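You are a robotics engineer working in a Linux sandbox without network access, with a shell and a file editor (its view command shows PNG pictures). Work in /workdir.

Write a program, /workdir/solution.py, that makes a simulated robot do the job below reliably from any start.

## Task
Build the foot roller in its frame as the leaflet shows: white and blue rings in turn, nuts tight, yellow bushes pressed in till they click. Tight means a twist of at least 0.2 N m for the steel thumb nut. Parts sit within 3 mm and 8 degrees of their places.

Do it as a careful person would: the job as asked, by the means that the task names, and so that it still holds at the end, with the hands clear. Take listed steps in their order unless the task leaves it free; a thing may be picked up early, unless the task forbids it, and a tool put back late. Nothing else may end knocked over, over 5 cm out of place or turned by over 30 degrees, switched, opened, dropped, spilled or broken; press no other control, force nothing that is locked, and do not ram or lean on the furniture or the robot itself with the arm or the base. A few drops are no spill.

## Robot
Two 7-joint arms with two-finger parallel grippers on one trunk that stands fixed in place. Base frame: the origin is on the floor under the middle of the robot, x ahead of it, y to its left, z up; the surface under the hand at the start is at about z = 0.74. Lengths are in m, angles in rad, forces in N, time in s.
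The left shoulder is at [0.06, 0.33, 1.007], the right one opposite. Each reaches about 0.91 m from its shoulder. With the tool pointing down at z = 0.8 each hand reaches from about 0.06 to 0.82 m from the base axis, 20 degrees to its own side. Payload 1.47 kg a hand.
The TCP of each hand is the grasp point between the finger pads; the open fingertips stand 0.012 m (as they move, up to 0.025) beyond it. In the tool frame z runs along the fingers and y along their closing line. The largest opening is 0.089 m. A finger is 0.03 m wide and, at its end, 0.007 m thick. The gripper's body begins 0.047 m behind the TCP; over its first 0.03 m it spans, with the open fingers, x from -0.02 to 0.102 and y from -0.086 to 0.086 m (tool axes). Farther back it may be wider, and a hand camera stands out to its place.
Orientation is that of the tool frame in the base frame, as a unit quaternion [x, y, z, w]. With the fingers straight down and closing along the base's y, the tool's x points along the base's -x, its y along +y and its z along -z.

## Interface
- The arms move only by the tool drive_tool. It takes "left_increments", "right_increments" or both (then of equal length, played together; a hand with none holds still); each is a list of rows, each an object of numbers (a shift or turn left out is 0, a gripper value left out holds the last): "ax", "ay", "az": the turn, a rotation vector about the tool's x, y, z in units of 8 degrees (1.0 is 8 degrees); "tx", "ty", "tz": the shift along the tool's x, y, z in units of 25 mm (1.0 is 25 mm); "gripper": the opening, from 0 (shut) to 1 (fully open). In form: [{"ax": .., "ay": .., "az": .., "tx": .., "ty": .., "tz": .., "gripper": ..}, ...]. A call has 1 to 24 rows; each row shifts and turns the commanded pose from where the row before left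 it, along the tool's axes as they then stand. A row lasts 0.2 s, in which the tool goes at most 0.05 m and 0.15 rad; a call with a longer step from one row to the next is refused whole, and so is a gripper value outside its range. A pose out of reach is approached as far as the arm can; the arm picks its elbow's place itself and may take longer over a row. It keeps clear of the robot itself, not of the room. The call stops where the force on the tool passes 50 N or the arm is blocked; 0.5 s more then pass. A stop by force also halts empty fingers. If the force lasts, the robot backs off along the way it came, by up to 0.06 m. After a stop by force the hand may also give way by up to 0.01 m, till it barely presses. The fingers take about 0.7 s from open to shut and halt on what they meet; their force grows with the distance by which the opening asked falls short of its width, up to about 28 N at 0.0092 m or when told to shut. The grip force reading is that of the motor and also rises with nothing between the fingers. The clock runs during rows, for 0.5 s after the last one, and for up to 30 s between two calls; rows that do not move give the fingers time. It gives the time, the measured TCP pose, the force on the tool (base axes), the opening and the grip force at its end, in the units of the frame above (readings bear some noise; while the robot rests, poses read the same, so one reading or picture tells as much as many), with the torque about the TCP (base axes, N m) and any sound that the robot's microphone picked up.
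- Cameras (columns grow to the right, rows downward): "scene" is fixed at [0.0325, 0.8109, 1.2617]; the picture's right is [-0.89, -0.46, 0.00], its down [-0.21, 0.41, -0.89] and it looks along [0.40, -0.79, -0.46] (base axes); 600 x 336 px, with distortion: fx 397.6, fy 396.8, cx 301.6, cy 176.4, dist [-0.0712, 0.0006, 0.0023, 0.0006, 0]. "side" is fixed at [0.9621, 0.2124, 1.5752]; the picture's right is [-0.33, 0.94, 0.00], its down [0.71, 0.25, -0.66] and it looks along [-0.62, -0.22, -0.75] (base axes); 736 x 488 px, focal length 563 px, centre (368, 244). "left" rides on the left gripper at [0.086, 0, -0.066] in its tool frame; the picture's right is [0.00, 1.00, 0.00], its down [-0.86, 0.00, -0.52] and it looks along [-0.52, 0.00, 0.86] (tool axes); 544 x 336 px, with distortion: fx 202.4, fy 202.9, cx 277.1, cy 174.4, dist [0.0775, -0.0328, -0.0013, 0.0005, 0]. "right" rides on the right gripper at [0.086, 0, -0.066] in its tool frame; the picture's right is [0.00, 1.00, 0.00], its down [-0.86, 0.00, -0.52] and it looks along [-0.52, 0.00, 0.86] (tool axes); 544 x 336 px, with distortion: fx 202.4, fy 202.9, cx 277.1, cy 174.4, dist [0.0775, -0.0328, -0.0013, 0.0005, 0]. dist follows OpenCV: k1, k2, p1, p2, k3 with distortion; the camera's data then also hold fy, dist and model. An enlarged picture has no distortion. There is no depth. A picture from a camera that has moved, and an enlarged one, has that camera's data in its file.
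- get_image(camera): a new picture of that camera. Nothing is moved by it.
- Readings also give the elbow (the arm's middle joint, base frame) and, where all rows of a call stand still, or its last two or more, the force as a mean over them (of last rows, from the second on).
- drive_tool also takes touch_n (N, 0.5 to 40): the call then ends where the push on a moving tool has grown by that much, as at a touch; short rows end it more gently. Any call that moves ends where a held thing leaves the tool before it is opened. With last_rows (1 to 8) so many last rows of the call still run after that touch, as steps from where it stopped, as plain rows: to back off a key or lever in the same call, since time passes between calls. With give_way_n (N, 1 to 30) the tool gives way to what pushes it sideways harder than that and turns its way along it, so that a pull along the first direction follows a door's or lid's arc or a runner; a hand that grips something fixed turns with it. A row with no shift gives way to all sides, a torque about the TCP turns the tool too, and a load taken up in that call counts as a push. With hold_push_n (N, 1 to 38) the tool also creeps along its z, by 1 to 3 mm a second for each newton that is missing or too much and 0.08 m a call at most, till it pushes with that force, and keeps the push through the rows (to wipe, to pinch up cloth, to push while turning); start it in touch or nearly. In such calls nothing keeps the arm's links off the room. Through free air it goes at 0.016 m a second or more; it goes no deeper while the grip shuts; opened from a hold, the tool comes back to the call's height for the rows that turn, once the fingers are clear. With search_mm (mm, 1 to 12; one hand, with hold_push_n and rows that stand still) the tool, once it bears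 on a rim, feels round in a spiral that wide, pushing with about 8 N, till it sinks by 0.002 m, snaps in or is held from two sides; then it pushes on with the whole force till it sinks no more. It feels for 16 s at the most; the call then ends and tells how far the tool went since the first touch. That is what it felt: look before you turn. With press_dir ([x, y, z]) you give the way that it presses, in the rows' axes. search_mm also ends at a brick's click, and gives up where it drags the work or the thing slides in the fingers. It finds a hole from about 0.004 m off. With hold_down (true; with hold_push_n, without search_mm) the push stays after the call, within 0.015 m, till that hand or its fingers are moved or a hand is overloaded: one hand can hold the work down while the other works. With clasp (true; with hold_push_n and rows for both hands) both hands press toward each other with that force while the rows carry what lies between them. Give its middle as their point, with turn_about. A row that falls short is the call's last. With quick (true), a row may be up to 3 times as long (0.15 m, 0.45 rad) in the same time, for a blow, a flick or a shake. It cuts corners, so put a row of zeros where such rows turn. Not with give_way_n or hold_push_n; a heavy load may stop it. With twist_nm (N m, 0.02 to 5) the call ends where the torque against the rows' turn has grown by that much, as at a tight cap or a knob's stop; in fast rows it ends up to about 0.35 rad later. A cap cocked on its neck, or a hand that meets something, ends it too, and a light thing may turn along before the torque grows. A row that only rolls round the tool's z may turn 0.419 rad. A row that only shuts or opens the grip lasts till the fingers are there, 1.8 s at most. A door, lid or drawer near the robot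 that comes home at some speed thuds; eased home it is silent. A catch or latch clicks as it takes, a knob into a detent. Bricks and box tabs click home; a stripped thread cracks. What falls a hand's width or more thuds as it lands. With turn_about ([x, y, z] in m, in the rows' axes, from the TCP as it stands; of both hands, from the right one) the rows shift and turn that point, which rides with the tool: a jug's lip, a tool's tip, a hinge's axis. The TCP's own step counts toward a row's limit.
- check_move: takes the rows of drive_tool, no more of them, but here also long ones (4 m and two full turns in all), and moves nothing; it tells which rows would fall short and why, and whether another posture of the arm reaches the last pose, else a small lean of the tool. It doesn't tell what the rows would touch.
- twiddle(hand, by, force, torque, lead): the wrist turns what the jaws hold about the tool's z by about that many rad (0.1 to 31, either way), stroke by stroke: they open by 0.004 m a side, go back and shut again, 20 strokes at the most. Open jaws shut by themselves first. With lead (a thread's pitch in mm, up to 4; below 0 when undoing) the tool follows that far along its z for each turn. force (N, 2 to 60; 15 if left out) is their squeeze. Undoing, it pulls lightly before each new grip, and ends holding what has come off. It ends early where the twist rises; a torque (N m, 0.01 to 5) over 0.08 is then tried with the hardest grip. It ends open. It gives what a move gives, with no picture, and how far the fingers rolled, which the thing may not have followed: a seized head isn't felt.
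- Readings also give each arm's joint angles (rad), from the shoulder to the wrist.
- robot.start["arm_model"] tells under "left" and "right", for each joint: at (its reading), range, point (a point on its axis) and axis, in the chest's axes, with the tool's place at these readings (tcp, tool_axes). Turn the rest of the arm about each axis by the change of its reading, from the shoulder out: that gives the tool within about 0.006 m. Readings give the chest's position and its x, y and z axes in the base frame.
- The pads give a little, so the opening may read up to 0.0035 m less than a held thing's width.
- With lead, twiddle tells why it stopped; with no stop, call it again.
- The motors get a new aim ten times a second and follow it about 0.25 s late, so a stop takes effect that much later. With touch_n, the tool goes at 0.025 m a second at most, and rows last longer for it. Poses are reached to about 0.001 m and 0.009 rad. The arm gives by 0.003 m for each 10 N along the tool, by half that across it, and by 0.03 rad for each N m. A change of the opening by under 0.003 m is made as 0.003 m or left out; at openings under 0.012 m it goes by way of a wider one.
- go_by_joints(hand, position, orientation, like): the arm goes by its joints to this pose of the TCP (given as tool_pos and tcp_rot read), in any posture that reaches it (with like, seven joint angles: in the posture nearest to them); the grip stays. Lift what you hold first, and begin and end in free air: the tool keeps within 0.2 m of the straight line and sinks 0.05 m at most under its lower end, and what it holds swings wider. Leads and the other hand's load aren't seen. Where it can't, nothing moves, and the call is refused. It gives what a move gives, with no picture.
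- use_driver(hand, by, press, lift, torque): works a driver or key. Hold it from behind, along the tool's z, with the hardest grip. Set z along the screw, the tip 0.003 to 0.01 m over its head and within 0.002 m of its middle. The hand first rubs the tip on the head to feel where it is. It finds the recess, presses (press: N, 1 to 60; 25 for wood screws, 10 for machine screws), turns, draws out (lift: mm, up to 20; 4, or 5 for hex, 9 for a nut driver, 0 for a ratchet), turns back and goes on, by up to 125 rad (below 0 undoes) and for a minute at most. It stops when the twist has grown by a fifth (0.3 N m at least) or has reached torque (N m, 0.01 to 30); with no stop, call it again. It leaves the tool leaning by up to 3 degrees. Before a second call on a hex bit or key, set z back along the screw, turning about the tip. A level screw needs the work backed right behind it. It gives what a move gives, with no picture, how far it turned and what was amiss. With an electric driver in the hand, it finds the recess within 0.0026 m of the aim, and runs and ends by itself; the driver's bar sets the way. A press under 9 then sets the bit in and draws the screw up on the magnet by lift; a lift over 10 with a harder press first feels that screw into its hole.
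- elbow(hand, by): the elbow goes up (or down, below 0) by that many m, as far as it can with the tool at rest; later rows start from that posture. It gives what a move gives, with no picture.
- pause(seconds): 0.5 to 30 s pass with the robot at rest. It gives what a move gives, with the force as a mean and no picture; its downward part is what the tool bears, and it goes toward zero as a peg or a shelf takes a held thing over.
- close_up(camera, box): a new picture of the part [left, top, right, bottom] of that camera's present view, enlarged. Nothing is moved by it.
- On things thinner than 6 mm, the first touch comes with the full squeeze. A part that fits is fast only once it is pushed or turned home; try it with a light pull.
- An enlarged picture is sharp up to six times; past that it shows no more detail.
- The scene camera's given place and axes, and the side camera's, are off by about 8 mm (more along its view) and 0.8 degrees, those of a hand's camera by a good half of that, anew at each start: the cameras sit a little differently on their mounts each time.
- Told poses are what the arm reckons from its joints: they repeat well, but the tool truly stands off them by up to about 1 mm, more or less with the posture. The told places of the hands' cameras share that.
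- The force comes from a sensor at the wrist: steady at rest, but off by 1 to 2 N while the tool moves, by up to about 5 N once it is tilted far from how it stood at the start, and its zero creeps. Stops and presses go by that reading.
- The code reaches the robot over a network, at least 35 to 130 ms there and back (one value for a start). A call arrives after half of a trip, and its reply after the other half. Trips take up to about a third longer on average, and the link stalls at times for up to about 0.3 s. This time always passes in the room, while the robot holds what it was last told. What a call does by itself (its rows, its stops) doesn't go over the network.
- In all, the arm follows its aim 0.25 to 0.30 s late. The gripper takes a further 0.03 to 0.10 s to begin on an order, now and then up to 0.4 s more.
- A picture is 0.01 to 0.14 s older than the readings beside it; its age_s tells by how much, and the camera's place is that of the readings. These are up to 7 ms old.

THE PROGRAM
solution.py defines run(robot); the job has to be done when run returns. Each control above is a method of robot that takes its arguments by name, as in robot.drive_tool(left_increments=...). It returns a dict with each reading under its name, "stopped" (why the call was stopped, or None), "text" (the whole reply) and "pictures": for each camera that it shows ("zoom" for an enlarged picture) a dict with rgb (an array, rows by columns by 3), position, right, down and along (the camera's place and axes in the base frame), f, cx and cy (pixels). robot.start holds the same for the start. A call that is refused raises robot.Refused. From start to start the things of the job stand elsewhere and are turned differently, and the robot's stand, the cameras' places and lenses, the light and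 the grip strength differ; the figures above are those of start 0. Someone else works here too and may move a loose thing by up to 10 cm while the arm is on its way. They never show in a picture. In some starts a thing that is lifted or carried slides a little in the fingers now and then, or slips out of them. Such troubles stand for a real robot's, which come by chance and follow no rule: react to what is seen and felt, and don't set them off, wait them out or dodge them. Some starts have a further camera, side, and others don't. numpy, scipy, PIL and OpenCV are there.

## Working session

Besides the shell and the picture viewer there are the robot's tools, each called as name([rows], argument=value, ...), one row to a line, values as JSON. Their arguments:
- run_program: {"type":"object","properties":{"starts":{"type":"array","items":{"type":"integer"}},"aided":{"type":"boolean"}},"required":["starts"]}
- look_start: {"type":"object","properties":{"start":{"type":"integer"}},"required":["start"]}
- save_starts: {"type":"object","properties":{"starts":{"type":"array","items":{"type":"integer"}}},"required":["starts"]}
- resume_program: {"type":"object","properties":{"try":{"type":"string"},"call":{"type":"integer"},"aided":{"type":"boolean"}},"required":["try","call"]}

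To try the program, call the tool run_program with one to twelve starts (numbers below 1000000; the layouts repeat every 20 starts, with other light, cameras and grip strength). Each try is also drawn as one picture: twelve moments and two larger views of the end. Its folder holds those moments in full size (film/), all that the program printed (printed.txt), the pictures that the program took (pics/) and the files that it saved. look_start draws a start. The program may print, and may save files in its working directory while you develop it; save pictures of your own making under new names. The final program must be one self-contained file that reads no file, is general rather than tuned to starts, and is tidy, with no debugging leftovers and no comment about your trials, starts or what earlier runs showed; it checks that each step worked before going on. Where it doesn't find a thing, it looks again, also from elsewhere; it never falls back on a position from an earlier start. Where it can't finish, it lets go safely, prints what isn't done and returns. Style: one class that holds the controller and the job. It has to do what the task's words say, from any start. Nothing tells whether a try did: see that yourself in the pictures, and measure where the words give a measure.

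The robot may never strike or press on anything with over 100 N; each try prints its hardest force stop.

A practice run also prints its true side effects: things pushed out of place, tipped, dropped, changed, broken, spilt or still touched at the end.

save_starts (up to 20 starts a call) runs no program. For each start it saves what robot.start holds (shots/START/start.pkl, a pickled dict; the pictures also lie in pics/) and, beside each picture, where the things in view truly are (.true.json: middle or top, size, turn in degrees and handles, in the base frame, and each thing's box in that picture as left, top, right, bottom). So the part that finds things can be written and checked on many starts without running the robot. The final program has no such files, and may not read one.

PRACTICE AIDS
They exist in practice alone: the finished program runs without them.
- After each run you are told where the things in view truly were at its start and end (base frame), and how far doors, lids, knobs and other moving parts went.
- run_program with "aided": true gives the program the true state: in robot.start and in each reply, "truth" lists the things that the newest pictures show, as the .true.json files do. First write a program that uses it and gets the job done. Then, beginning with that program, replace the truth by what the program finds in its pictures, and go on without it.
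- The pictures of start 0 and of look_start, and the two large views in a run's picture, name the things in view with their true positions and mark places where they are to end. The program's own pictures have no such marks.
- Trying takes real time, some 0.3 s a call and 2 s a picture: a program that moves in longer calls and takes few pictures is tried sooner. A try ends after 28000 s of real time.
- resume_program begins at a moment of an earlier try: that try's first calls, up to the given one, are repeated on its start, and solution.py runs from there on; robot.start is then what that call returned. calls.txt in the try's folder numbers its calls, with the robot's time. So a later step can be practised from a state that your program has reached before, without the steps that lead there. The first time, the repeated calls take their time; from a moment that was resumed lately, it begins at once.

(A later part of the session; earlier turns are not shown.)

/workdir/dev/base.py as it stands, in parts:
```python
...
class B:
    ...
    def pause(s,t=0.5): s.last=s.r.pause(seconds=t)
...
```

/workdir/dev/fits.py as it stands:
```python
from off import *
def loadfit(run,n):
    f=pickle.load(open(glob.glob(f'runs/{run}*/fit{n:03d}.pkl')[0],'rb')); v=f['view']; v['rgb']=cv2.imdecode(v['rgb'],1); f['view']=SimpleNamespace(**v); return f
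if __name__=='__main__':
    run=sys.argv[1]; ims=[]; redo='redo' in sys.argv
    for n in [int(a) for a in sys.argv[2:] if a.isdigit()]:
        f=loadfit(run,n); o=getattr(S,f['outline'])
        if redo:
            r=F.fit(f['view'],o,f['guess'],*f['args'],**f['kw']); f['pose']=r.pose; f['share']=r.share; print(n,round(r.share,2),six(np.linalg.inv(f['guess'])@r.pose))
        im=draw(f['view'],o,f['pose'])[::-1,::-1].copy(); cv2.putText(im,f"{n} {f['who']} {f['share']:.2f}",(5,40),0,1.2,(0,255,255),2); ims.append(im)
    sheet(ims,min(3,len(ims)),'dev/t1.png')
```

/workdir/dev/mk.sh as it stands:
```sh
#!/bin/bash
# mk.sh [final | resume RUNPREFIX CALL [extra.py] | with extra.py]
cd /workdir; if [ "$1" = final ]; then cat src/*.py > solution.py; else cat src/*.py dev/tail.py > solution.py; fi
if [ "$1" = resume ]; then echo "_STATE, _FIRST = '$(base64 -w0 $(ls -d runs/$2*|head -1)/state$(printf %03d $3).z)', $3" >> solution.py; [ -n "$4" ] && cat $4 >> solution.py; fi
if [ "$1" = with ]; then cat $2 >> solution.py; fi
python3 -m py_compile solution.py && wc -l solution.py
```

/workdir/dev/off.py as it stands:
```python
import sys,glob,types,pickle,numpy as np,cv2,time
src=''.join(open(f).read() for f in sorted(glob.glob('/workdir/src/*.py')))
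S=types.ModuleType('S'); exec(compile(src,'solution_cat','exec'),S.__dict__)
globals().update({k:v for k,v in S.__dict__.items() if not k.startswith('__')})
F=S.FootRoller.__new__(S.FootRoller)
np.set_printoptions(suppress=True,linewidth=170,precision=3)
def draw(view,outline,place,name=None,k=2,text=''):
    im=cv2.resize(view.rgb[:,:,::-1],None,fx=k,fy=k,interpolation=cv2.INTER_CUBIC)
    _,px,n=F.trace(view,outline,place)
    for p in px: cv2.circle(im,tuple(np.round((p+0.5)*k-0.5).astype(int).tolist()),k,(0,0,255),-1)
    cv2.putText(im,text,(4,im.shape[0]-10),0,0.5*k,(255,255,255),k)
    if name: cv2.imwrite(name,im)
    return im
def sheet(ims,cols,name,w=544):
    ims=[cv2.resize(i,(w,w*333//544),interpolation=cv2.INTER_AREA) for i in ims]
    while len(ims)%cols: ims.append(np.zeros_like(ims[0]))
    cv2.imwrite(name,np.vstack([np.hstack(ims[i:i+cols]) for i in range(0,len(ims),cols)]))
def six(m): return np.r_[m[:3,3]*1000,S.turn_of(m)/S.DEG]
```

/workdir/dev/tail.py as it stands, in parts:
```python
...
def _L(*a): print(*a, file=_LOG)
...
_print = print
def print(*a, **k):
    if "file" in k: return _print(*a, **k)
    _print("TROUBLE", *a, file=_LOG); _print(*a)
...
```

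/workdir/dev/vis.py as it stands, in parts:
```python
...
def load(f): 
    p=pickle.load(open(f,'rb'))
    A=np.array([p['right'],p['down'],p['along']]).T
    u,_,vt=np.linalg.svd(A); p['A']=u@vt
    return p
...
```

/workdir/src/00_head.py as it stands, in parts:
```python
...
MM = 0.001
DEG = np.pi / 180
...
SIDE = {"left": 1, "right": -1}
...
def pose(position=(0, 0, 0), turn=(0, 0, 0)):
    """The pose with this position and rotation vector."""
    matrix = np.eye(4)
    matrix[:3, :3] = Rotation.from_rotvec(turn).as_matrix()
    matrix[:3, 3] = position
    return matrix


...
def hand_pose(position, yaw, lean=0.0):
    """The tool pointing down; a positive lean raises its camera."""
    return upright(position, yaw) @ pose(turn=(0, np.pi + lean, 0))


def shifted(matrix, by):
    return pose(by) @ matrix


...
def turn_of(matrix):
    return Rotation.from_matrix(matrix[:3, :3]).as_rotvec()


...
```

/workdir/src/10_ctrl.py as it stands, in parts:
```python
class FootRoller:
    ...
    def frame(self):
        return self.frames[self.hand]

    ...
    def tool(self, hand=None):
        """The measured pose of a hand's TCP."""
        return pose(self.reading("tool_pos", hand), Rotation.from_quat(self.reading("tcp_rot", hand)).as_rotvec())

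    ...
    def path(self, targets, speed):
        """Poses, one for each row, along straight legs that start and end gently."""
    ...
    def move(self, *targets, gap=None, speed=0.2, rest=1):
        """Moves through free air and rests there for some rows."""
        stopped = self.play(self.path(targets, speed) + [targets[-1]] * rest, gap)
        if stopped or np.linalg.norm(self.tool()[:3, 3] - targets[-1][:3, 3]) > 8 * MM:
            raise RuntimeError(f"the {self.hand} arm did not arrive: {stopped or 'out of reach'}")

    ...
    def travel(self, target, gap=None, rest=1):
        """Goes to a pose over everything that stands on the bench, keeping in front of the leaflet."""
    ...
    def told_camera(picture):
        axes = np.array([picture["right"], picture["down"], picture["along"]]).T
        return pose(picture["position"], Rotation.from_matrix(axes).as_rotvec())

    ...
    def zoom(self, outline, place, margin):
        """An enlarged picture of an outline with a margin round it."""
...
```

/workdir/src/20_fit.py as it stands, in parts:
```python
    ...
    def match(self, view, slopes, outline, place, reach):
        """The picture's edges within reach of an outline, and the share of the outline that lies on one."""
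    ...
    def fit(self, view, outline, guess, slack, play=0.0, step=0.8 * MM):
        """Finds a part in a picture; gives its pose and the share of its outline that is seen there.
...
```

```bash
cd /workdir && cat > dev/lg.sh <<'EOF'
#!/bin/bash
# lg.sh run : compact log
f=$(ls -d /workdir/runs/$1*|head -1)/log.txt
grep -av '^  File\|^    \|^ things\|calibrate' $f | sed "s/ q\[[^]]*\]//; s/ drive//; s/; the commanded pose is now the measured one/ CM/; s/; the commanded pose now lies.*//; s/(\(left\|right\) hand): //; s/the force on the tool changed by as much as was asked/TOUCH/; s/stopped in row/stop/; s/{'hand.*}//; s/ M\[[^]]*\]//; s/, /,/g; s/'//g" | cut -c1-${W:-190}
EOF
dev/lg.sh 013_start5 | sed -n '/^ADD 15/,$p' | sed -n '/line_up\|check_held/,$p' | head -12; echo; dev/lg.sh 013_start7 | sed -n '/^ADD 14/,$p' | head -32;  echo; dev/lg.sh 013_start8 | sed -n '/^ADD 13/,$p' | head -64 | grep -v "locate\|take"
```

```text
 fit83 check_held bush 0.84 d[0.6,0.3,-0.4,0.4,-0.3,0.0] at[454.7,80.5,912.1]
  #342 l t933 r3  p[455.2,80.2,929.4] F[-0.2,-0.1,-0.5] g24.8 
  #343 l t936 r11 {touch_n: 4} p[455.3,79.3,901.4] F[-0.2,0.0,0.2] g24.8 stop 11 TOUCH
  #344 l t937 r1  p[455.3,79.3,901.4] F[-0.1,0.0,-0.4] g36.8 
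  #345 l t938 r3  p[454.9,79.8,921.6] F[-0.1,-0.2,-0.5] g36.8 
  #346 l t939 r4  p[454.8,80.6,922.2] F[-0.2,0.0,-0.8] g12.8 
  #347 l t941 r6 {touch_n: 4} p[454.7,80.6,911.5] F[-0.4,0.1,-0.1] g12.8 stop 6 TOUCH
  #348 l t944 r10 {hold_push_n: 36} p[455.3,80.2,910.2] F[-5.2,11.3,35.6] g13.6 heard: snap
  #349 l t946 r6  p[453.6,79.2,967.4] F[-0.1,-0.1,-0.7] g12.8 
TROUBLE the left arm did not arrive: out of reach
RECOVER [] call 349
  #350 l t947 r2  p[453.6,79.2,969.4] F[-0.3,-0.1,-0.7] g12.8 

ADD 14 thumb nut -76 call 291
  #292 r t710 r22  p[318.7,-490.8,940.5] F[0.0,-1.1,-0.2] g88.4 
 fit75 locate nut 1.00 d[1.1,0.8,1.0,0.0,0.0,-5.9] at[373.1,-519.2,756.0]
 plan right yaw174 lean0 room30 direct True
  #295 r t714 r15  p[371.4,-518.6,803.1] F[0.1,0.0,0.1] g38.8 
 fit76 close_on nut 0.98 d[1.0,-0.1,-1.2,0.0,0.0,0.0] at[372.1,-519.0,754.8]
  #297 r t715 r1  p[371.7,-518.3,786.7] F[0.1,-0.2,0.0] g38.8 
  #298 r t717 r7 {touch_n: 6} p[372.3,-518.9,770.2] F[0.2,-0.1,0.2] g38.8 
  #299 r t718 r1  p[372.3,-519.0,770.3] F[-0.1,-0.3,0.2] g27.5 
  #300 r t720 r6  p[372.0,-519.5,804.5] F[0.0,-0.2,-0.4] g27.5 
  #301 r t724 r15  p[516.5,-147.6,804.6] F[-0.1,-0.3,-0.5] g27.5 
  #302 r t727 r14  p[455.7,-75.8,927.8] F[0.2,-0.3,-0.3] g27.5 
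 fit77 check_held nut 0.98 d[0.3,-0.2,-0.9,-0.4,0.2,0.1] at[455.8,-76.1,913.3]
  #304 r t729 r3  p[456.4,-75.3,928.8] F[-0.1,0.2,0.1] g27.5 
  #305 r t730 r8 {touch_n: 4} p[456.7,-75.2,921.8] F[-1.0,-0.7,-0.2] g27.5 stop 5 TOUCH
  #306 twidd r t751 r0  p[455.4,-74.7,920.8] F[0.1,-0.2,0.4] g0.0 fingers rolled: 3.665 | strokes: 2 | stopped: the grip shut on nothing
  #307 r t752 r1  p[455.4,-74.7,920.7] F[0.0,-0.1,0.2] g38.8 
  #308 r t754 r6  p[456.0,-74.7,1000.2] F[-0.2,-0.1,0.2] g38.8 
TROUBLE the thumb nut did not come tight: the grip shut on nothing
RECOVER [] call 308
  #309 r t755 r2  p[456.0,-74.7,1000.0] F[-0.2,0.0,-0.1] g38.8 
  #310 r t756 r2  p[456.0,-74.7,1000.1] F[-0.2,-0.1,0.1] g88.7 
  #312 r t759 r8  p[357.7,-186.9,940.4] F[-0.9,-0.7,0.4] g88.7 
SEARCH_BENCH [0.0] call 313
  #314 r t762 r7  p[404.3,-129.1,1050.1] F[-1.1,-0.8,0.7] g88.7 
  #316 r t765 r10  p[396.0,-371.9,1050.1] F[-1.0,-1.4,0.5] g88.7 
  #318 r t768 r8  p[546.2,-258.1,1050.4] F[-1.0,-1.5,0.2] g88.7 
  #320 r t771 r9  p[324.7,-189.0,1049.6] F[-1.4,-1.2,0.4] g88.7 
  #322 r t774 r11  p[330.5,-520.7,1030.7] F[-0.1,-0.4,0.2] g88.7 
  #323 l t777 r13  p[402.6,131.0,1050.0] F[1.2,0.4,0.4] g88.4 
  #325 l t781 r10  p[394.2,373.5,1050.7] F[0.8,-0.1,0.6] g88.4 
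  #327 l t784 r8  p[545.4,259.7,1049.7] F[0.4,0.5,0.3] g88.4 

ADD 13 thumb nut 76 call 272
  #273 l t516 r17  p[329.6,520.1,1030.5] F[-0.2,0.1,-0.1] g57.6 
  #274 r t519 r11  p[378.6,-217.5,940.6] F[0.4,-0.1,0.3] g88.8 
 plan right yaw-129 lean0 room30 direct True
  #277 r t523 r15  p[435.8,-199.8,801.4] F[0.3,0.0,0.3] g38.7 
 fit70 close_on nut 0.80 d[-0.0,-0.6,0.5,0.0,0.0,-0.1] at[435.3,-199.4,755.4]
  #279 r t524 r1  p[435.4,-199.8,786.1] F[0.6,-0.1,0.3] g38.7 
  #280 r t526 r7 {touch_n: 6} p[434.9,-199.3,768.4] F[0.5,-0.2,0.1] g38.7 
  #281 r t527 r1  p[435.2,-199.4,768.4] F[0.6,0.0,0.2] g27.6 
  #282 r t529 r6  p[435.0,-199.4,803.5] F[0.5,0.1,-0.1] g27.6 
  #283 r t532 r10  p[451.0,107.9,802.8] F[-0.1,0.3,-0.3] g27.6 
  #284 r t536 r14  p[555.0,77.7,926.9] F[0.2,0.0,-0.2] g27.6 
 fit71 check_held nut 0.98 d[2.3,0.1,0.1,1.3,-0.3,-0.1] at[555.0,75.9,913.2]
  #286 r t537 r3  p[555.2,79.6,926.6] F[0.4,-0.1,-0.2] g27.6 
  #287 r t539 r8 {touch_n: 4} p[555.4,79.2,919.3] F[0.2,-1.0,-0.1] g27.6 stop 5 TOUCH
  #288 twidd r t585 r0  p[554.3,76.9,919.5] F[0.3,-0.1,0.6] g0.0 fingers rolled: 8.884 | strokes: 4 | stopped: the grip shut on nothing
  #289 r t586 r1  p[554.2,76.9,919.5] F[0.5,0.1,0.5] g38.7 
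  #290 r t588 r7  p[553.5,76.7,999.1] F[0.7,0.1,0.4] g38.7 
TROUBLE the thumb nut did not come tight: the grip shut on nothing
RECOVER [] call 290
  #291 r t589 r2  p[553.5,76.6,999.1] F[0.4,-0.1,0.5] g38.7 
  #292 r t591 r2  p[553.5,76.6,999.1] F[0.5,0.1,0.2] g88.5 
  #294 r t594 r12  p[541.4,-250.0,940.3] F[0.6,0.2,0.6] g88.5 
 plan right yaw-133 lean0 room30 direct True
  #297 r t599 r16  p[598.0,-242.2,802.0] F[0.7,-0.3,0.7] g38.7 
 fit73 close_on nut 0.93 d[0.8,-0.5,-0.7,0.0,0.0,0.1] at[596.5,-242.2,754.1]
  #299 r t600 r1  p[596.6,-242.0,786.1] F[0.7,0.0,0.6] g38.7 
  #300 r t602 r7 {touch_n: 6} p[597.1,-242.1,768.4] F[0.5,-0.2,0.7] g38.7 
  #301 r t603 r1  p[596.9,-242.2,768.4] F[1.0,-0.2,1.2] g27.3 
  #302 r t605 r6  p[596.9,-242.1,803.2] F[0.4,0.0,0.0] g27.3 
  #303 r t610 r20  p[555.2,77.3,926.4] F[0.3,0.0,-0.1] g27.3 
 fit74 check_held nut 0.97 d[1.5,0.3,-0.2,-0.3,0.2,-0.3] at[555.0,76.6,912.4]
  #305 r t612 r3  p[554.9,78.3,927.3] F[0.4,-0.1,0.1] g27.3 
  #306 r t613 r8 {touch_n: 4} p[555.4,79.1,923.6] F[0.3,-0.1,0.8] g27.3 stop 4 TOUCH
  #307 twidd r t676 r0  p[556.2,77.9,921.0] F[0.5,-0.1,0.8] g40.8 fingers rolled: 19.548 | strokes: 7
  #308 twidd r t735 r0  p[555.1,76.1,919.9] F[0.4,-0.1,0.8] g40.8 fingers rolled: 15.533 | strokes: 6
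  #309 twidd r t794 r0  p[554.1,75.0,919.9] F[0.4,0.0,0.8] g40.8 fingers rolled: 15.882 | strokes: 6
  #310 twidd r t854 r0  p[554.4,74.8,920.5] F[0.2,0.1,0.9] g40.8 fingers rolled: 15.533 | strokes: 6
  #311 twidd r t913 r0  p[554.2,74.9,919.7] F[0.3,0.0,0.8] g40.8 fingers rolled: 15.708 | strokes: 6
  #312 r t914 r1  p[554.2,74.9,919.8] F[0.3,0.1,0.6] g38.1 
  #313 r t916 r7  p[554.2,74.9,999.4] F[0.2,0.1,0.8] g38.1 
TROUBLE the thumb nut did not come tight: it turns freely
RECOVER [] call 313
  #314 r t917 r2  p[554.1,75.1,999.3] F[0.4,-0.1,0.8] g38.1 
  #315 r t918 r2  p[554.1,75.1,999.3] F[0.3,0.0,0.7] g88.8 
SEARCH_BENCH [0.0] call 316
  #317 r t924 r23  p[500.8,-123.8,1050.6] F[0.4,0.0,1.0] g88.8 
  #319 r t927 r10  p[495.8,-373.3,1049.6] F[0.5,0.2,0.8] g88.8 
  #321 r t931 r8  p[645.5,-255.8,1049.0] F[0.3,-0.2,0.8] g88.8 
  #323 r t934 r11  p[348.9,-219.9,1049.5] F[0.5,0.1,1.1] g88.8 
  #325 r t938 r10  p[330.2,-520.2,1029.0] F[0.4,0.0,0.9] g88.8 
  #326 l t941 r14  p[501.3,124.0,1049.8] F[0.3,0.3,-0.3] g88.5 
  #328 l t944 r10  p[495.5,373.8,1050.2] F[0.1,0.1,-0.5] g88.5 
  #330 l t947 r8  p[646.0,255.6,1049.1] F[0.2,0.6,-0.5] g88.5 
  #332 l t950 r11  p[349.8,220.7,1049.2] F[0.2,0.2,-0.6] g88.5 
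SEARCH_BENCH [0.9] call 333
  #334 l t954 r10  p[501.2,123.9,1050.4] F[-0.3,0.1,-0.4] g88.5 
  #336 l t957 r10  p[494.9,372.9,1050.1] F[0.0,0.3,-0.3] g88.5 
  #338 l t960 r8  p[646.6,256.8,1050.7] F[-0.4,0.3,-0.7] g88.5 
  #340 l t963 r11  p[349.1,221.8,1049.6] F[0.3,0.2,-0.4] g88.5 
  #342 l t967 r13  p[329.9,520.2,1030.8] F[0.1,0.2,-0.2] g88.5 
  #343 r t971 r14  p[499.9,-125.1,1048.4] F[0.4,0.1,0.9] g88.8 
```

```bash
cd /workdir && for r in 5 2 7 8; do echo "== $r"; grep -a " cal " runs/013_start$r/log.txt; python3 - <<EOF
import re
h=None
for l in open('runs/013_start$r/log.txt'):
    m=re.match(r'  #\d+ \w+ ([lr]) ',l)
    if m: h=m.group(1)
    if l.startswith('ADD'): print(); print(l.strip()[4:].split(' call')[0].ljust(22),end='')
    m=re.match(r' fit\d+ (check_held|on_spindle) \w+ ([\d.]+) d(\[.*?\])',l)
    if m:
        d=eval(m.group(3)); print(h if m.group(1)[0]=='c' else '->',m.group(2),' '.join('%.1f'%v for v in (d if m.group(1)[0]=='c' else d[:3]+d[5:])),end=' | ')
print()
EOF
done
```

```text
== 5
 cal right [2.7, -2.5, 7.9, 0.4, -0.1, -0.2] [454.2, 49.8, 755.2, 0.0, 0.0, 0.0]
 cal left [-2.5, -4.1, 4.3, -0.0, -0.2, -0.3] [454.5, 50.1, 752.9, 0.0, 0.0, -0.1]

0 shaft 30            l 0.87 -0.0 0.3 -1.4 0.1 0.1 -0.0 | -> 0.88 0.0 -0.6 -0.4 -0.0 | 
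1 shaft -30           r 0.84 -0.1 -0.5 -0.2 0.1 -0.2 0.0 | -> 0.96 -0.3 -0.4 0.2 -0.0 | 
2 blue ring -30       r 0.92 -0.8 -0.4 -2.9 0.0 0.1 0.3 | -> 0.73 -0.1 -0.2 0.3 1.0 | 
3 white ring 30       l 0.85 0.5 0.3 -0.5 0.4 -0.2 -0.2 | -> 0.63 -0.0 -0.2 -0.1 2.6 | 
4 blue ring 30        r 0.92 -1.0 -0.3 0.6 -0.5 -0.3 0.3 | -> 0.69 0.0 0.0 -0.2 1.1 | 
5 white ring -30      l 0.89 -0.6 0.5 0.3 -0.9 -0.2 0.1 | -> 0.66 0.1 0.1 0.0 -0.3 | 
6 blue ring -30       r 0.94 -1.0 -0.4 -0.3 -0.0 0.2 -0.3 | -> 0.73 -0.1 -0.5 -0.1 0.9 | 
7 white ring 30       r 0.85 -1.1 -0.3 -0.2 -0.3 0.1 -0.1 | -> 0.68 0.1 -0.4 -0.1 -0.1 | 
8 blue ring 30        r 0.24 0.4 1.6 -3.1 0.2 0.9 3.0 | r 0.92 -0.8 -0.4 -4.8 0.0 0.2 0.6 | r 0.90 -0.0 0.0 0.0 0.0 0.0 -0.0 | -> 0.73 0.3 -0.3 -0.2 0.1 | 
9 white ring -30      l 0.84 0.9 0.4 -0.2 -0.3 -0.2 -0.1 | -> 0.66 -0.6 0.1 0.2 0.1 | 
10 blue ring -30      r 0.88 -1.3 -0.4 -0.1 -0.0 0.3 0.0 | -> 0.80 0.5 0.0 -0.3 0.5 | 
11 white ring 30      l 0.86 0.7 0.4 -0.3 -0.0 0.1 -0.0 | -> 0.68 -0.4 -0.5 0.2 -0.0 | 
12 top plate 0        l 0.77 0.5 0.4 -1.9 -0.3 0.0 0.0 | -> 0.63 -0.6 -0.7 0.6 -0.1 | 
13 thumb nut 76       r 0.96 -1.1 -0.5 -0.9 0.5 0.5 0.1 | -> 0.96 -1.0 0.5 -1.4 -3.0 | 
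14 thumb nut -76      r 0.98 -1.5 -0.5 0.9 0.7 0.1 0.4 | -> 0.84 0.3 0.8 1.5 -6.1 | 
15 yellow bush 30     l 0.84 0.6 0.3 -0.4 0.4 -0.3 0.0 | l 0.93 0.6 0.3 -0.9 0.8 -0.5 -0.0 | l 0.88 0.1 0.0 0.1 0.0 0.7 -0.0 | l 0.88 -0.0 0.0 0.3 -0.2 -0.2 -0.0 | 
== 2
 cal right [-4.2, -3.3, -0.3, 0.2, 0.1, 0.2] [455.3, 0.5, 754.3, 0.0, 0.0, 0.1]
 cal left [3.1, -2.5, -4.4, -0.0, 0.1, -0.1] [455.0, 0.6, 753.7, 0.0, 0.0, 0.1]

0 shaft 30            l 0.86 -0.4 0.1 -0.1 -0.1 -0.1 -0.0 | -> 0.75 0.4 -0.2 -1.0 -0.0 | 
1 shaft -30           r 0.86 1.2 -0.6 0.6 0.3 -0.0 -0.0 | -> 0.80 -0.3 -0.5 -0.4 0.0 | 
2 blue ring -30       l 0.87 -0.4 0.0 -0.5 -0.1 0.2 0.2 | -> 0.65 0.4 0.0 -0.1 0.4 | 
3 white ring 30       l 0.80 -0.3 -0.0 0.6 0.4 -0.4 -0.0 | -> 0.61 0.2 -0.4 -0.4 -0.4 | 
4 blue ring 30        r 0.93 0.7 -0.3 -0.1 -0.4 0.1 -0.0 | -> 0.69 -0.2 0.1 -0.1 0.3 | 
5 white ring -30      l 0.85 -0.7 0.1 -0.3 -0.2 0.1 -0.0 | -> 0.62 0.1 -0.3 -0.7 0.3 | 
6 blue ring -30       r 0.93 0.6 -0.4 0.3 0.1 0.1 0.3 | -> 0.69 -0.3 -1.1 -0.4 1.1 | 
7 white ring 30       l 0.84 -1.0 -0.0 -0.2 0.4 -0.3 0.1 | -> 0.61 0.0 -0.3 -0.5 -0.6 | 
8 blue ring 30        r 0.92 1.3 -0.4 -1.0 0.1 -0.0 0.3 | -> 0.75 -0.6 -0.2 -0.4 -0.2 | 
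9 white ring -30      l 0.83 -0.7 0.1 -0.2 -0.8 -0.3 -0.3 | -> 0.66 0.3 0.3 -1.0 -0.2 | 
10 blue ring -30      r 0.94 1.0 -0.4 -0.6 0.0 -0.1 0.1 | -> 0.79 -0.7 -0.4 -0.3 -0.2 | 
11 white ring 30      l 0.85 -0.7 0.0 0.0 -0.0 -0.3 -0.0 | -> 0.76 0.4 -0.2 -0.9 -0.0 | 
12 top plate 0        l 0.82 -0.4 0.0 -2.1 0.3 0.3 0.3 | -> 0.68 0.7 -0.2 -0.7 -0.1 | 
13 thumb nut 76       r 0.98 1.6 -0.3 0.1 -0.4 0.1 0.2 | -> 0.93 -0.1 0.9 -0.7 -3.7 | 
14 thumb nut -76      r 0.99 0.2 -0.4 -0.9 0.6 -0.1 -0.2 | -> 0.86 0.0 -0.8 -0.9 -3.4 | 
15 yellow bush 30     r 0.81 1.3 -0.2 -0.6 -0.7 0.2 0.0 | r 0.77 2.3 -0.2 -0.5 -0.7 -0.1 -0.0 | r 0.72 0.0 0.0 0.2 -0.4 -0.5 -0.0 | r 0.76 -0.4 -0.0 0.5 0.0 -0.7 -0.0 | 
== 7
 cal right [0.5, -5.5, -6.3, 0.1, -0.2, 0.1] [455.9, 0.7, 755.0, 0.0, 0.0, 0.1]
 cal left [-4.1, 1.3, 8.0, 0.2, 0.2, -0.4] [454.3, 1.1, 752.6, 0.0, 0.0, -0.0]

0 shaft 30            l 0.85 -1.0 0.2 0.1 0.1 -0.1 -0.0 | -> 0.87 -0.3 -0.4 -0.5 -0.0 | 
1 shaft -30           r 0.83 1.1 -0.3 -1.2 0.1 -0.2 -0.0 | -> 0.84 -0.0 0.3 0.7 -0.0 | 
2 blue ring -30       r 0.94 -0.0 -0.2 -0.1 -0.2 0.4 -0.1 | -> 0.71 -0.2 0.3 0.0 -2.2 | 
3 white ring 30       r 0.78 0.6 -0.3 -0.0 -0.0 -0.2 -0.3 | -> 0.61 0.1 0.2 -0.3 0.7 | 
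4 blue ring 30        r 0.90 0.7 -0.3 -0.6 0.3 0.3 0.1 | -> 0.69 -0.0 0.4 -0.0 1.0 | 
5 white ring -30      l 0.72 -0.3 0.1 -0.3 0.7 -0.1 -0.1 | -> 0.64 -0.7 -0.3 0.1 0.3 | 
6 blue ring -30       r 0.89 0.8 -0.3 -0.7 0.3 0.3 0.3 | -> 0.70 0.2 0.2 -0.2 1.2 | 
7 white ring 30       r 0.78 -1.1 -0.3 0.3 -0.0 0.1 -0.2 | -> 0.65 0.0 0.1 -0.2 -0.0 | 
8 blue ring 30        r 0.89 0.5 -0.3 -0.0 0.6 0.4 0.1 | -> 0.76 -0.2 0.1 -0.2 0.1 | 
9 white ring -30      l 0.72 -0.3 0.2 0.1 -0.4 -0.3 -0.2 | -> 0.62 -0.1 -0.2 -0.1 0.1 | 
10 blue ring -30      r 0.91 0.5 -0.3 -0.9 0.3 0.0 0.1 | -> 0.79 -0.5 0.4 -0.3 0.2 | 
11 white ring 30      l 0.71 -1.1 0.3 -0.4 -1.2 0.2 -0.3 | -> 0.67 -0.3 -0.3 -0.2 0.0 | 
12 top plate 0        l 0.66 -0.9 0.2 -1.5 -0.5 0.3 -0.4 | l 0.66 -0.9 0.1 -1.5 -0.5 0.3 -0.4 | l 0.66 -0.9 0.1 -1.5 -0.5 0.3 -0.4 | -> 0.67 0.6 0.4 0.2 -0.1 | 
13 thumb nut 76       r 0.99 0.6 -0.3 -0.6 0.5 0.2 -0.3 | -> 0.93 0.3 0.2 -0.9 -6.6 | 
14 thumb nut -76      r 0.98 0.3 -0.2 -0.9 -0.4 0.2 0.1 | 
== 8
 cal right [-1.3, -2.6, -7.3, 0.3, -0.2, 0.2] [555.0, 1.3, 754.2, 0.0, 0.0, 0.1]
 cal left [2.0, -0.9, -6.3, 0.5, -0.7, 0.3] [555.5, -0.9, 753.8, 0.0, 0.0, 0.2]

0 shaft 30            l 0.87 2.0 1.2 -2.4 -0.7 0.3 0.0 | -> 0.74 -1.5 1.0 3.1 0.0 | 
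1 shaft -30           r 0.91 0.8 0.2 -0.4 0.1 -0.2 -0.0 | -> 0.83 0.5 -0.5 -0.8 0.0 | 
2 blue ring -30       r 0.92 0.5 0.2 0.7 0.3 0.1 0.1 | -> 0.68 0.9 -0.1 -0.7 1.2 | 
3 white ring 30       l 0.80 0.4 0.7 -0.7 -0.6 0.1 0.0 | -> 0.59 0.7 0.4 0.3 1.1 | 
4 blue ring 30        r 0.92 0.8 0.3 -0.0 -0.4 -0.0 0.0 | -> 0.72 0.1 -0.1 -0.6 1.3 | 
5 white ring -30      l 0.80 0.8 0.7 -0.6 -0.1 -0.2 -0.5 | -> 0.62 1.1 0.2 0.2 -2.1 | 
6 blue ring -30       r 0.94 0.9 0.3 -0.5 -0.6 0.1 0.3 | -> 0.73 0.3 -0.2 -0.6 2.1 | 
7 white ring 30       r 0.89 -0.5 0.2 -0.6 0.5 0.1 -0.2 | -> 0.69 0.3 0.2 -0.7 0.3 | 
8 blue ring 30        r 0.92 0.1 0.2 -0.6 0.1 0.0 0.4 | -> 0.75 -0.0 -0.1 -0.7 -0.0 | 
9 white ring -30      l 0.80 1.1 0.6 -0.9 -0.0 0.3 -0.6 | -> 0.65 0.4 0.1 0.1 0.2 | 
10 blue ring -30      r 0.94 0.0 0.3 0.0 -0.2 0.1 0.2 | -> 0.79 -0.3 -0.4 -0.1 -0.1 | 
11 white ring 30      l 0.84 0.7 0.6 -0.7 0.0 0.2 -0.4 | -> 0.66 0.6 0.5 -0.1 -0.0 | 
12 top plate 0        l 0.81 0.6 0.7 -1.1 -0.4 0.4 -0.1 | -> 0.64 0.8 0.5 -0.9 0.1 | 
13 thumb nut 76       r 0.98 2.3 0.1 0.1 1.3 -0.3 -0.1 | r 0.97 1.5 0.3 -0.2 -0.3 0.2 -0.3 | 
```

```bash
cd /workdir && python3 -c "
import sys; sys.path.insert(0,'dev')
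from fits import *
ims=[]
for n in (70,71,73,74):
    f=loadfit('013_start8',n); v=f['view']; ims.append(draw(v,S.nut_outline,f['pose'],k=2)); print(n,six(np.linalg.inv(v.tool)@f['pose']), six(v.tool), v.focal,v.centre)
sheet(ims,2,'dev/t1.png',w=800)"
```

```text
70 [ -0.528   0.064  46.018  -0.31  179.908   0.299] [ 435.419 -198.94   801.388  162.263   77.607    0.259] [1209.3 1209.3] [266.3  19.9]
71 [ -2.35    0.077  13.591  -0.182 179.717  -1.988] [ 554.927   78.234  926.796 -126.92  -127.442    0.024] [1086.1 1086.1] [ 261.5 -147.2]
73 [ -1.523  -0.268  47.604   0.259 179.797   0.057] [ 597.639 -241.402  801.721 -165.175  -71.414   -0.315] [1209.3 1209.3] [269.2  19.9]
74 [  -1.458    0.277   13.926    0.508 -179.845   -0.406] [ 554.791   78.088  926.314 -126.944 -127.603    0.287] [1086.1 1086.1] [ 261.5 -147.2]
```

View /workdir/dev/t1.png

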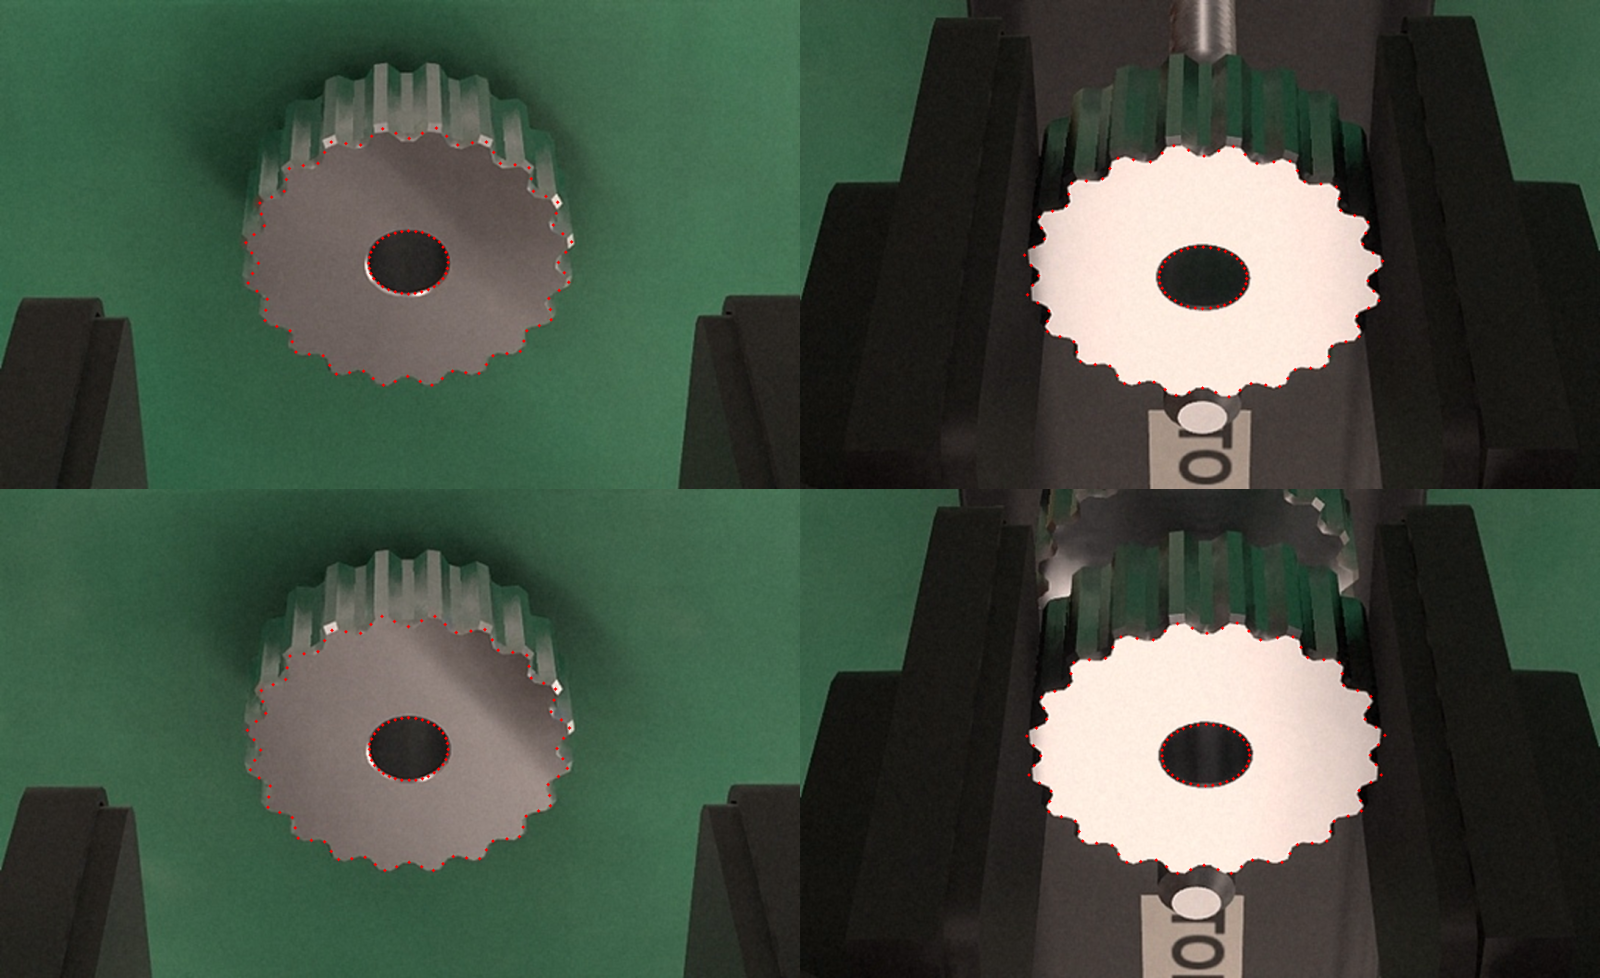

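```bash
cd /workdir && cat > dev/x1.py <<'EOF'
def _PRE(job):
    h = job.hand; r = job.robot
    def show(tag, st, key):
        job.state = st
        m = np.linalg.inv(job.tool()) @ job.told_camera(st["pictures"][key])
        _print(tag, np.round(job.tool()[:3,3]*1000,2), np.round(turn_of(job.tool())/DEG,2), "mount", np.round(m[:3,3]*1000,2), np.round(turn_of(m)/DEG,2))
    for hh in SIDE: _print(hh, "start mount", np.round(job.mount[hh][:3,3]*1000,2), np.round(turn_of(job.mount[hh])/DEG,2))
    for p, yaw in (((0.43,0.2,0.85),2.0), ((0.43,0.2,0.82),2.0), ((0.555,0.076,0.93),1.57), ((0.4,0.3,0.85),3.0)):
        job.travel(hand_pose(p, yaw), rest=2)
        _print("drive", np.round(job.tool()[:3,3]*1000,2), np.round(turn_of(job.tool())/DEG,2), list(job.state["pictures"]))
        show("zoom", r.close_up(camera=h, box=[200,100,300,160]), "zoom")
        show("wide", r.get_image(camera=h), h)
        r.pause(seconds=1)
        show("wide", r.get_image(camera=h), h)
    raise ValueError("done")
EOF
grep -a "^ADD" runs/013_start8/log.txt | head -2; dev/mk.sh resume 013_start8 47 dev/x1.py
```

```text
ADD 0 shaft 30 call 47
ADD 1 shaft -30 call 62
1173 solution.py
```

resume_program(try="013_start8", call=47)

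```text
start 8: the program ran to its end; ended at 95 s after 2 calls; force stops 0; side effects: none; picture: runs/014_start8/film.png
truly, at the start (base frame, m): hexagon shaft middle [0.425, 0.035, 0.815], turned -90.0 degrees; knobbed ring middle [0.357, -0.006, 0.749], turned 179.0 degrees; ribbed ring middle [0.37, -0.428, 0.749], turned -125.0 degrees; knobbed ring middle [0.522, 0.186, 0.749], turned -172.0 degrees; ribbed ring middle [0.528, -0.441, 0.749], turned -5.0 degrees; knobbed ring middle [0.615, 0.41, 0.749], turned 159.0 degrees; hexagon shaft middle [0.425, -0.035, 0.815], turned -90.0 degrees; ribbed ring middle [0.669, -0.259, 0.749], turned -39.0 degrees; knobbed ring middle [0.444, 0.097, 0.749], turned 86.0 degrees; ribbed ring middle [0.696, -0.105, 0.749], turned -87.0 degrees; knobbed ring middle [0.525, 0.459, 0.749], turned 178.0 degrees; ribbed ring middle [0.526, -0.312, 0.749], turned -48.0 degrees; side plate middle [0.428, 0.242, 0.745], turned -83.0 degrees; flanged bush middle [0.45, -0.314, 0.748], turned -44.0 degrees; steel thumb nut middle [0.597, -0.243, 0.747], turned -37.0 degrees; flanged bush middle [0.422, -0.108, 0.748], turned 154.0 degrees
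truly, at the end (base frame, m): hexagon shaft middle [0.425, 0.035, 0.815], turned -90.0 degrees; knobbed ring middle [0.357, -0.006, 0.749], turned 179.0 degrees; ribbed ring middle [0.37, -0.428, 0.749], turned -125.0 degrees; knobbed ring middle [0.522, 0.186, 0.749], turned -172.0 degrees; ribbed ring middle [0.528, -0.441, 0.749], turned -5.0 degrees; knobbed ring middle [0.615, 0.41, 0.749], turned 159.0 degrees; hexagon shaft middle [0.425, -0.035, 0.815], turned -90.0 degrees; ribbed ring middle [0.669, -0.259, 0.749], turned -39.0 degrees; knobbed ring middle [0.444, 0.097, 0.749], turned 86.0 degrees; ribbed ring middle [0.696, -0.105, 0.749], turned -87.0 degrees; knobbed ring middle [0.525, 0.459, 0.749], turned 178.0 degrees; ribbed ring middle [0.526, -0.312, 0.749], turned -48.0 degrees; side plate middle [0.428, 0.242, 0.745], turned -83.0 degrees; flanged bush middle [0.45, -0.314, 0.748], turned -44.0 degrees; steel thumb nut middle [0.597, -0.243, 0.747], turned -37.0 degrees; flanged bush middle [0.422, -0.108, 0.748], turned 154.0 degrees
left start mount [ 86.31  -0.57 -64.9 ] [-24.42 -24.36  87.54]
right start mount [ 86.37   0.4  -66.77] [-24.41 -24.38  87.51]
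drive [430.2 199.6 850.1] [151.38 -97.38  -0.18] []
^
  File "solution.py", line 285, in reading
    return np.asarray(self.state[f"{hand or self.hand}_{name}"])
                      ~~~~~~~~~~^^^^^^^^^^^^^^^^^^^^^^^^^^^^^^^
KeyError: 'left_tool_pos'

fitted 0 calls 49
```

```bash
cd /workdir && cat > dev/x1.py <<'EOF'
def _PRE(job):
    h = job.hand; r = job.robot
    def show(tag, st, key):
        m = np.linalg.inv(job.tool()) @ job.told_camera(st["pictures"][key]) @ np.linalg.inv(job.mount[h])
        _L(tag, np.round(m[:3,3]*1000,2), np.round(turn_of(m)/DEG,2), [k for k in st if k != "pictures"][:4], st["pictures"][key].get("age_s"))
    for p, yaw in (((0.43,0.2,0.85),2.0), ((0.43,0.2,0.82),2.0), ((0.555,0.076,0.93),1.57), ((0.4,0.3,0.85),3.0)):
        job.travel(hand_pose(p, yaw), rest=2)
        show("zoom", r.close_up(camera=h, box=[200,100,300,160]), "zoom")
        show("wide", r.get_image(camera=h), h)
        job.state = r.pause(seconds=1)
        show("wide", r.get_image(camera=h), h)
    raise ValueError("done")
EOF
dev/mk.sh resume 013_start8 47 dev/x1.py
```

```text
1170 solution.py
```

resume_program(try="013_start8", call=47)

```text
start 8: the program ran to its end; ended at 113 s after 20 calls; force stops 0; side effects: none; picture: runs/015_start8/film.png
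truly, at the start (base frame, m): hexagon shaft middle [0.425, 0.035, 0.815], turned -90.0 degrees; knobbed ring middle [0.357, -0.006, 0.749], turned 179.0 degrees; ribbed ring middle [0.37, -0.428, 0.749], turned -125.0 degrees; knobbed ring middle [0.522, 0.186, 0.749], turned -172.0 degrees; ribbed ring middle [0.528, -0.441, 0.749], turned -5.0 degrees; knobbed ring middle [0.615, 0.41, 0.749], turned 159.0 degrees; hexagon shaft middle [0.425, -0.035, 0.815], turned -90.0 degrees; ribbed ring middle [0.669, -0.259, 0.749], turned -39.0 degrees; knobbed ring middle [0.444, 0.097, 0.749], turned 86.0 degrees; ribbed ring middle [0.696, -0.105, 0.749], turned -87.0 degrees; knobbed ring middle [0.525, 0.459, 0.749], turned 178.0 degrees; ribbed ring middle [0.526, -0.312, 0.749], turned -48.0 degrees; side plate middle [0.428, 0.242, 0.745], turned -83.0 degrees; flanged bush middle [0.45, -0.314, 0.748], turned -44.0 degrees; steel thumb nut middle [0.597, -0.243, 0.747], turned -37.0 degrees; flanged bush middle [0.422, -0.108, 0.748], turned 154.0 degrees
truly, at the end (base frame, m): hexagon shaft middle [0.425, 0.035, 0.815], turned -90.0 degrees; knobbed ring middle [0.357, -0.006, 0.749], turned 179.0 degrees; ribbed ring middle [0.37, -0.428, 0.749], turned -125.0 degrees; knobbed ring middle [0.522, 0.186, 0.749], turned -172.0 degrees; ribbed ring middle [0.528, -0.441, 0.749], turned -5.0 degrees; knobbed ring middle [0.615, 0.41, 0.749], turned 159.0 degrees; hexagon shaft middle [0.425, -0.035, 0.815], turned -90.0 degrees; ribbed ring middle [0.669, -0.259, 0.749], turned -39.0 degrees; knobbed ring middle [0.444, 0.097, 0.749], turned 86.0 degrees; ribbed ring middle [0.696, -0.105, 0.749], turned -87.0 degrees; knobbed ring middle [0.525, 0.459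, 0.749], turned 178.0 degrees; ribbed ring middle [0.526, -0.312, 0.749], turned -48.0 degrees; side plate middle [0.428, 0.242, 0.745], turned -83.0 degrees; flanged bush middle [0.45, -0.314, 0.748], turned -44.0 degrees; steel thumb nut middle [0.597, -0.243, 0.747], turned -37.0 degrees; flanged bush middle [0.422, -0.108, 0.748], turned 154.0 degrees
k (most recent call last):
  File "solution.py", line 1154, in run
    if _PRE: _PRE(job)
             ~~~~^^^^^
  File "solution.py", line 1170, in _PRE
    raise ValueError("done")
ValueError: done

fitted 0 calls 67
```

```bash
cd /workdir && dev/lg.sh 015
```

```text
  #48 l t95 r19  p[429.8,200.4,850.3] F[-0.1,-0.2,0.0] g88.8 
zoom [ 0.13  1.06 -0.31] [ 0.11 -0.09 -0.03] [stopped,text,5.49 times; it has an f,cx and cy of its own] 0.052
wide [ 0.12  1.07 -0.31] [ 0.11 -0.09 -0.03] [stopped,text,taken] 0.045
  #51 pause l t96 r0 {seconds: 1} p[429.8,200.5,850.3] F[0.0,-0.1,0.2] g88.8 
wide [ 0.22  1.11 -0.41] [ 0.11 -0.09 -0.03] [stopped,text,taken] 0.041
  #53 l t100 r13  p[429.9,200.0,820.0] F[-0.3,0.2,0.1] g88.8 
zoom [ 0.42  0.58 -0.26] [ 0.03 -0.05 -0.04] [stopped,text,5.49 times; it has an f,cx and cy of its own] 0.049
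wide [ 0.42  0.58 -0.26] [ 0.03 -0.05 -0.04] [stopped,text,taken] 0.032
  #56 pause l t101 r0 {seconds: 1} p[429.9,200.0,820.0] F[0.1,-0.1,-0.2] g88.8 
wide [ 0.38  0.45 -0.36] [ 0.04 -0.05 -0.04] [stopped,text,taken] 0.035
  #58 l t105 r15  p[554.7,75.7,929.7] F[0.0,-0.1,0.1] g88.8 
zoom [ 0.37  0.39 -0.24] [-0.02 -0.13 -0.06] [stopped,text,5.49 times; it has an f,cx and cy of its own] 0.045
wide [ 0.27  0.39 -0.24] [-0.02 -0.13 -0.06] [stopped,text,taken] 0.028
  #61 pause l t107 r0 {seconds: 1} p[554.6,75.8,929.7] F[0.1,0.0,-0.2] g88.8 
wide [ 0.37  0.31 -0.14] [-0.03 -0.13  0.02] [stopped,text,taken] 0.024
  #63 l t112 r21  p[400.5,300.4,849.6] F[-0.1,-0.2,-0.2] g88.8 
zoom [ 0.14  0.93 -0.32] [ 0.04 -0.05 -0.05] [stopped,text,5.49 times; it has an f,cx and cy of its own] 0.037
wide [ 0.14  0.93 -0.41] [ 0.04 -0.04 -0.05] [stopped,text,taken] 0.041
  #66 pause l t113 r0 {seconds: 1} p[400.6,300.4,849.7] F[-0.2,-0.3,0.0] g88.8 
wide [ 0.17  1.03 -0.39] [ 0.04 -0.03 -0.05] [stopped,text,taken] 0.036
Traceback (most recent call last):
ValueError: done
```

```bash
cd /workdir && cat > dev/x1.py <<'EOF'
def _PRE(job):
    h = job.hand; r = job.robot
    _play = job.play
    def play(poses, gap=None, **o):
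        out = _play(poses, gap, **o); job.aim = poses[-1]; return out
    job.play = play
    T = hand_pose((job.frame[0,3], 0.02, 0.93), 1.57)
    job.travel(T, rest=2)
    rng = np.random.default_rng(0)
    for i in range(14):
        d = rng.normal(size=3) * (0.03 if i < 8 else 0.002); d[2] = abs(d[2])
        job.move(shifted(T, d) @ pose(turn=(0, 0, rng.normal() * (0.3 if i < 8 else 0))), rest=0)
        job.move(T, rest=2)
        v = job.zoom(frame_outline, job.frame, 7 * MM)
        s = job.fit(v, frame_outline, job.frame, (2 * MM, 2 * MM, 0, 0, 0, 0), (0, 0, 0, 0, 0, 0.01))
        iT = np.linalg.inv(T)
        true = job.frame @ np.linalg.inv(s.pose) @ v.tool
        f = lambda m: " ".join("%5.2f" % x for x in np.r_[(iT @ m)[:3, 3] * 1000, turn_of(iT @ m) / DEG])
        _L("XX", " ".join("%4.0f" % x for x in -T[:3,:3].T @ d * 1000), "| read", f(job.tool()), "| cam", f(v.tool), "| seen", f(true)[:11])
    raise ValueError("done")
EOF
dev/mk.sh resume 013_start8 47 dev/x1.py; python3 -c "
import sys; sys.path.insert(0,'dev')
from off import *
M=[]
for p in glob.glob('shots/*/start.pkl'):
    st=pickle.load(open(p,'rb')); F.state=st
    M+=[six(np.linalg.inv(F.tool(h))@F.told_camera(st['pictures'][h])) for h in SIDE]
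M=np.array(M); print(len(M),M.mean(0),M.std(0))"
```

```text
1178 solution.py
40 [ 86.49    0.067 -65.883 -24.386 -24.384  87.583] [0.405 0.382 0.961 0.055 0.066 0.061]
```

resume_program(try="013_start8", call=47)

```text
start 8: the program ran to its end; ended at 133 s after 43 calls; force stops 0; side effects: none; picture: runs/016_start8/film.png
truly, at the start (base frame, m): hexagon shaft middle [0.425, 0.035, 0.815], turned -90.0 degrees; knobbed ring middle [0.357, -0.006, 0.749], turned 179.0 degrees; ribbed ring middle [0.37, -0.428, 0.749], turned -125.0 degrees; knobbed ring middle [0.522, 0.186, 0.749], turned -172.0 degrees; ribbed ring middle [0.528, -0.441, 0.749], turned -5.0 degrees; knobbed ring middle [0.615, 0.41, 0.749], turned 159.0 degrees; hexagon shaft middle [0.425, -0.035, 0.815], turned -90.0 degrees; ribbed ring middle [0.669, -0.259, 0.749], turned -39.0 degrees; knobbed ring middle [0.444, 0.097, 0.749], turned 86.0 degrees; ribbed ring middle [0.696, -0.105, 0.749], turned -87.0 degrees; knobbed ring middle [0.525, 0.459, 0.749], turned 178.0 degrees; ribbed ring middle [0.526, -0.312, 0.749], turned -48.0 degrees; side plate middle [0.428, 0.242, 0.745], turned -83.0 degrees; flanged bush middle [0.45, -0.314, 0.748], turned -44.0 degrees; steel thumb nut middle [0.597, -0.243, 0.747], turned -37.0 degrees; flanged bush middle [0.422, -0.108, 0.748], turned 154.0 degrees
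truly, at the end (base frame, m): hexagon shaft middle [0.425, 0.035, 0.815], turned -90.0 degrees; knobbed ring middle [0.357, -0.006, 0.749], turned 179.0 degrees; ribbed ring middle [0.37, -0.428, 0.749], turned -125.0 degrees; knobbed ring middle [0.522, 0.186, 0.749], turned -172.0 degrees; ribbed ring middle [0.528, -0.441, 0.749], turned -5.0 degrees; knobbed ring middle [0.615, 0.41, 0.749], turned 159.0 degrees; hexagon shaft middle [0.425, -0.035, 0.815], turned -90.0 degrees; ribbed ring middle [0.669, -0.259, 0.749], turned -39.0 degrees; knobbed ring middle [0.444, 0.097, 0.749], turned 86.0 degrees; ribbed ring middle [0.696, -0.105, 0.749], turned -87.0 degrees; knobbed ring middle [0.525, 0.459, 0.749], turned 178.0 degrees; ribbed ring middle [0.526, -0.312, 0.749], turned -48.0 degrees; side plate middle [0.428, 0.242, 0.745], turned -83.0 degrees; flanged bush middle [0.45, -0.314, 0.748], turned -44.0 degrees; steel thumb nut middle [0.597, -0.243, 0.747], turned -37.0 degrees; flanged bush middle [0.422, -0.108, 0.748], turned 154.0 degrees
k (most recent call last):
  File "solution.py", line 1154, in run
    if _PRE: _PRE(job)
             ~~~~^^^^^
  File "solution.py", line 1178, in _PRE
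    raise ValueError("done")
ValueError: done

fitted 0 calls 90
```

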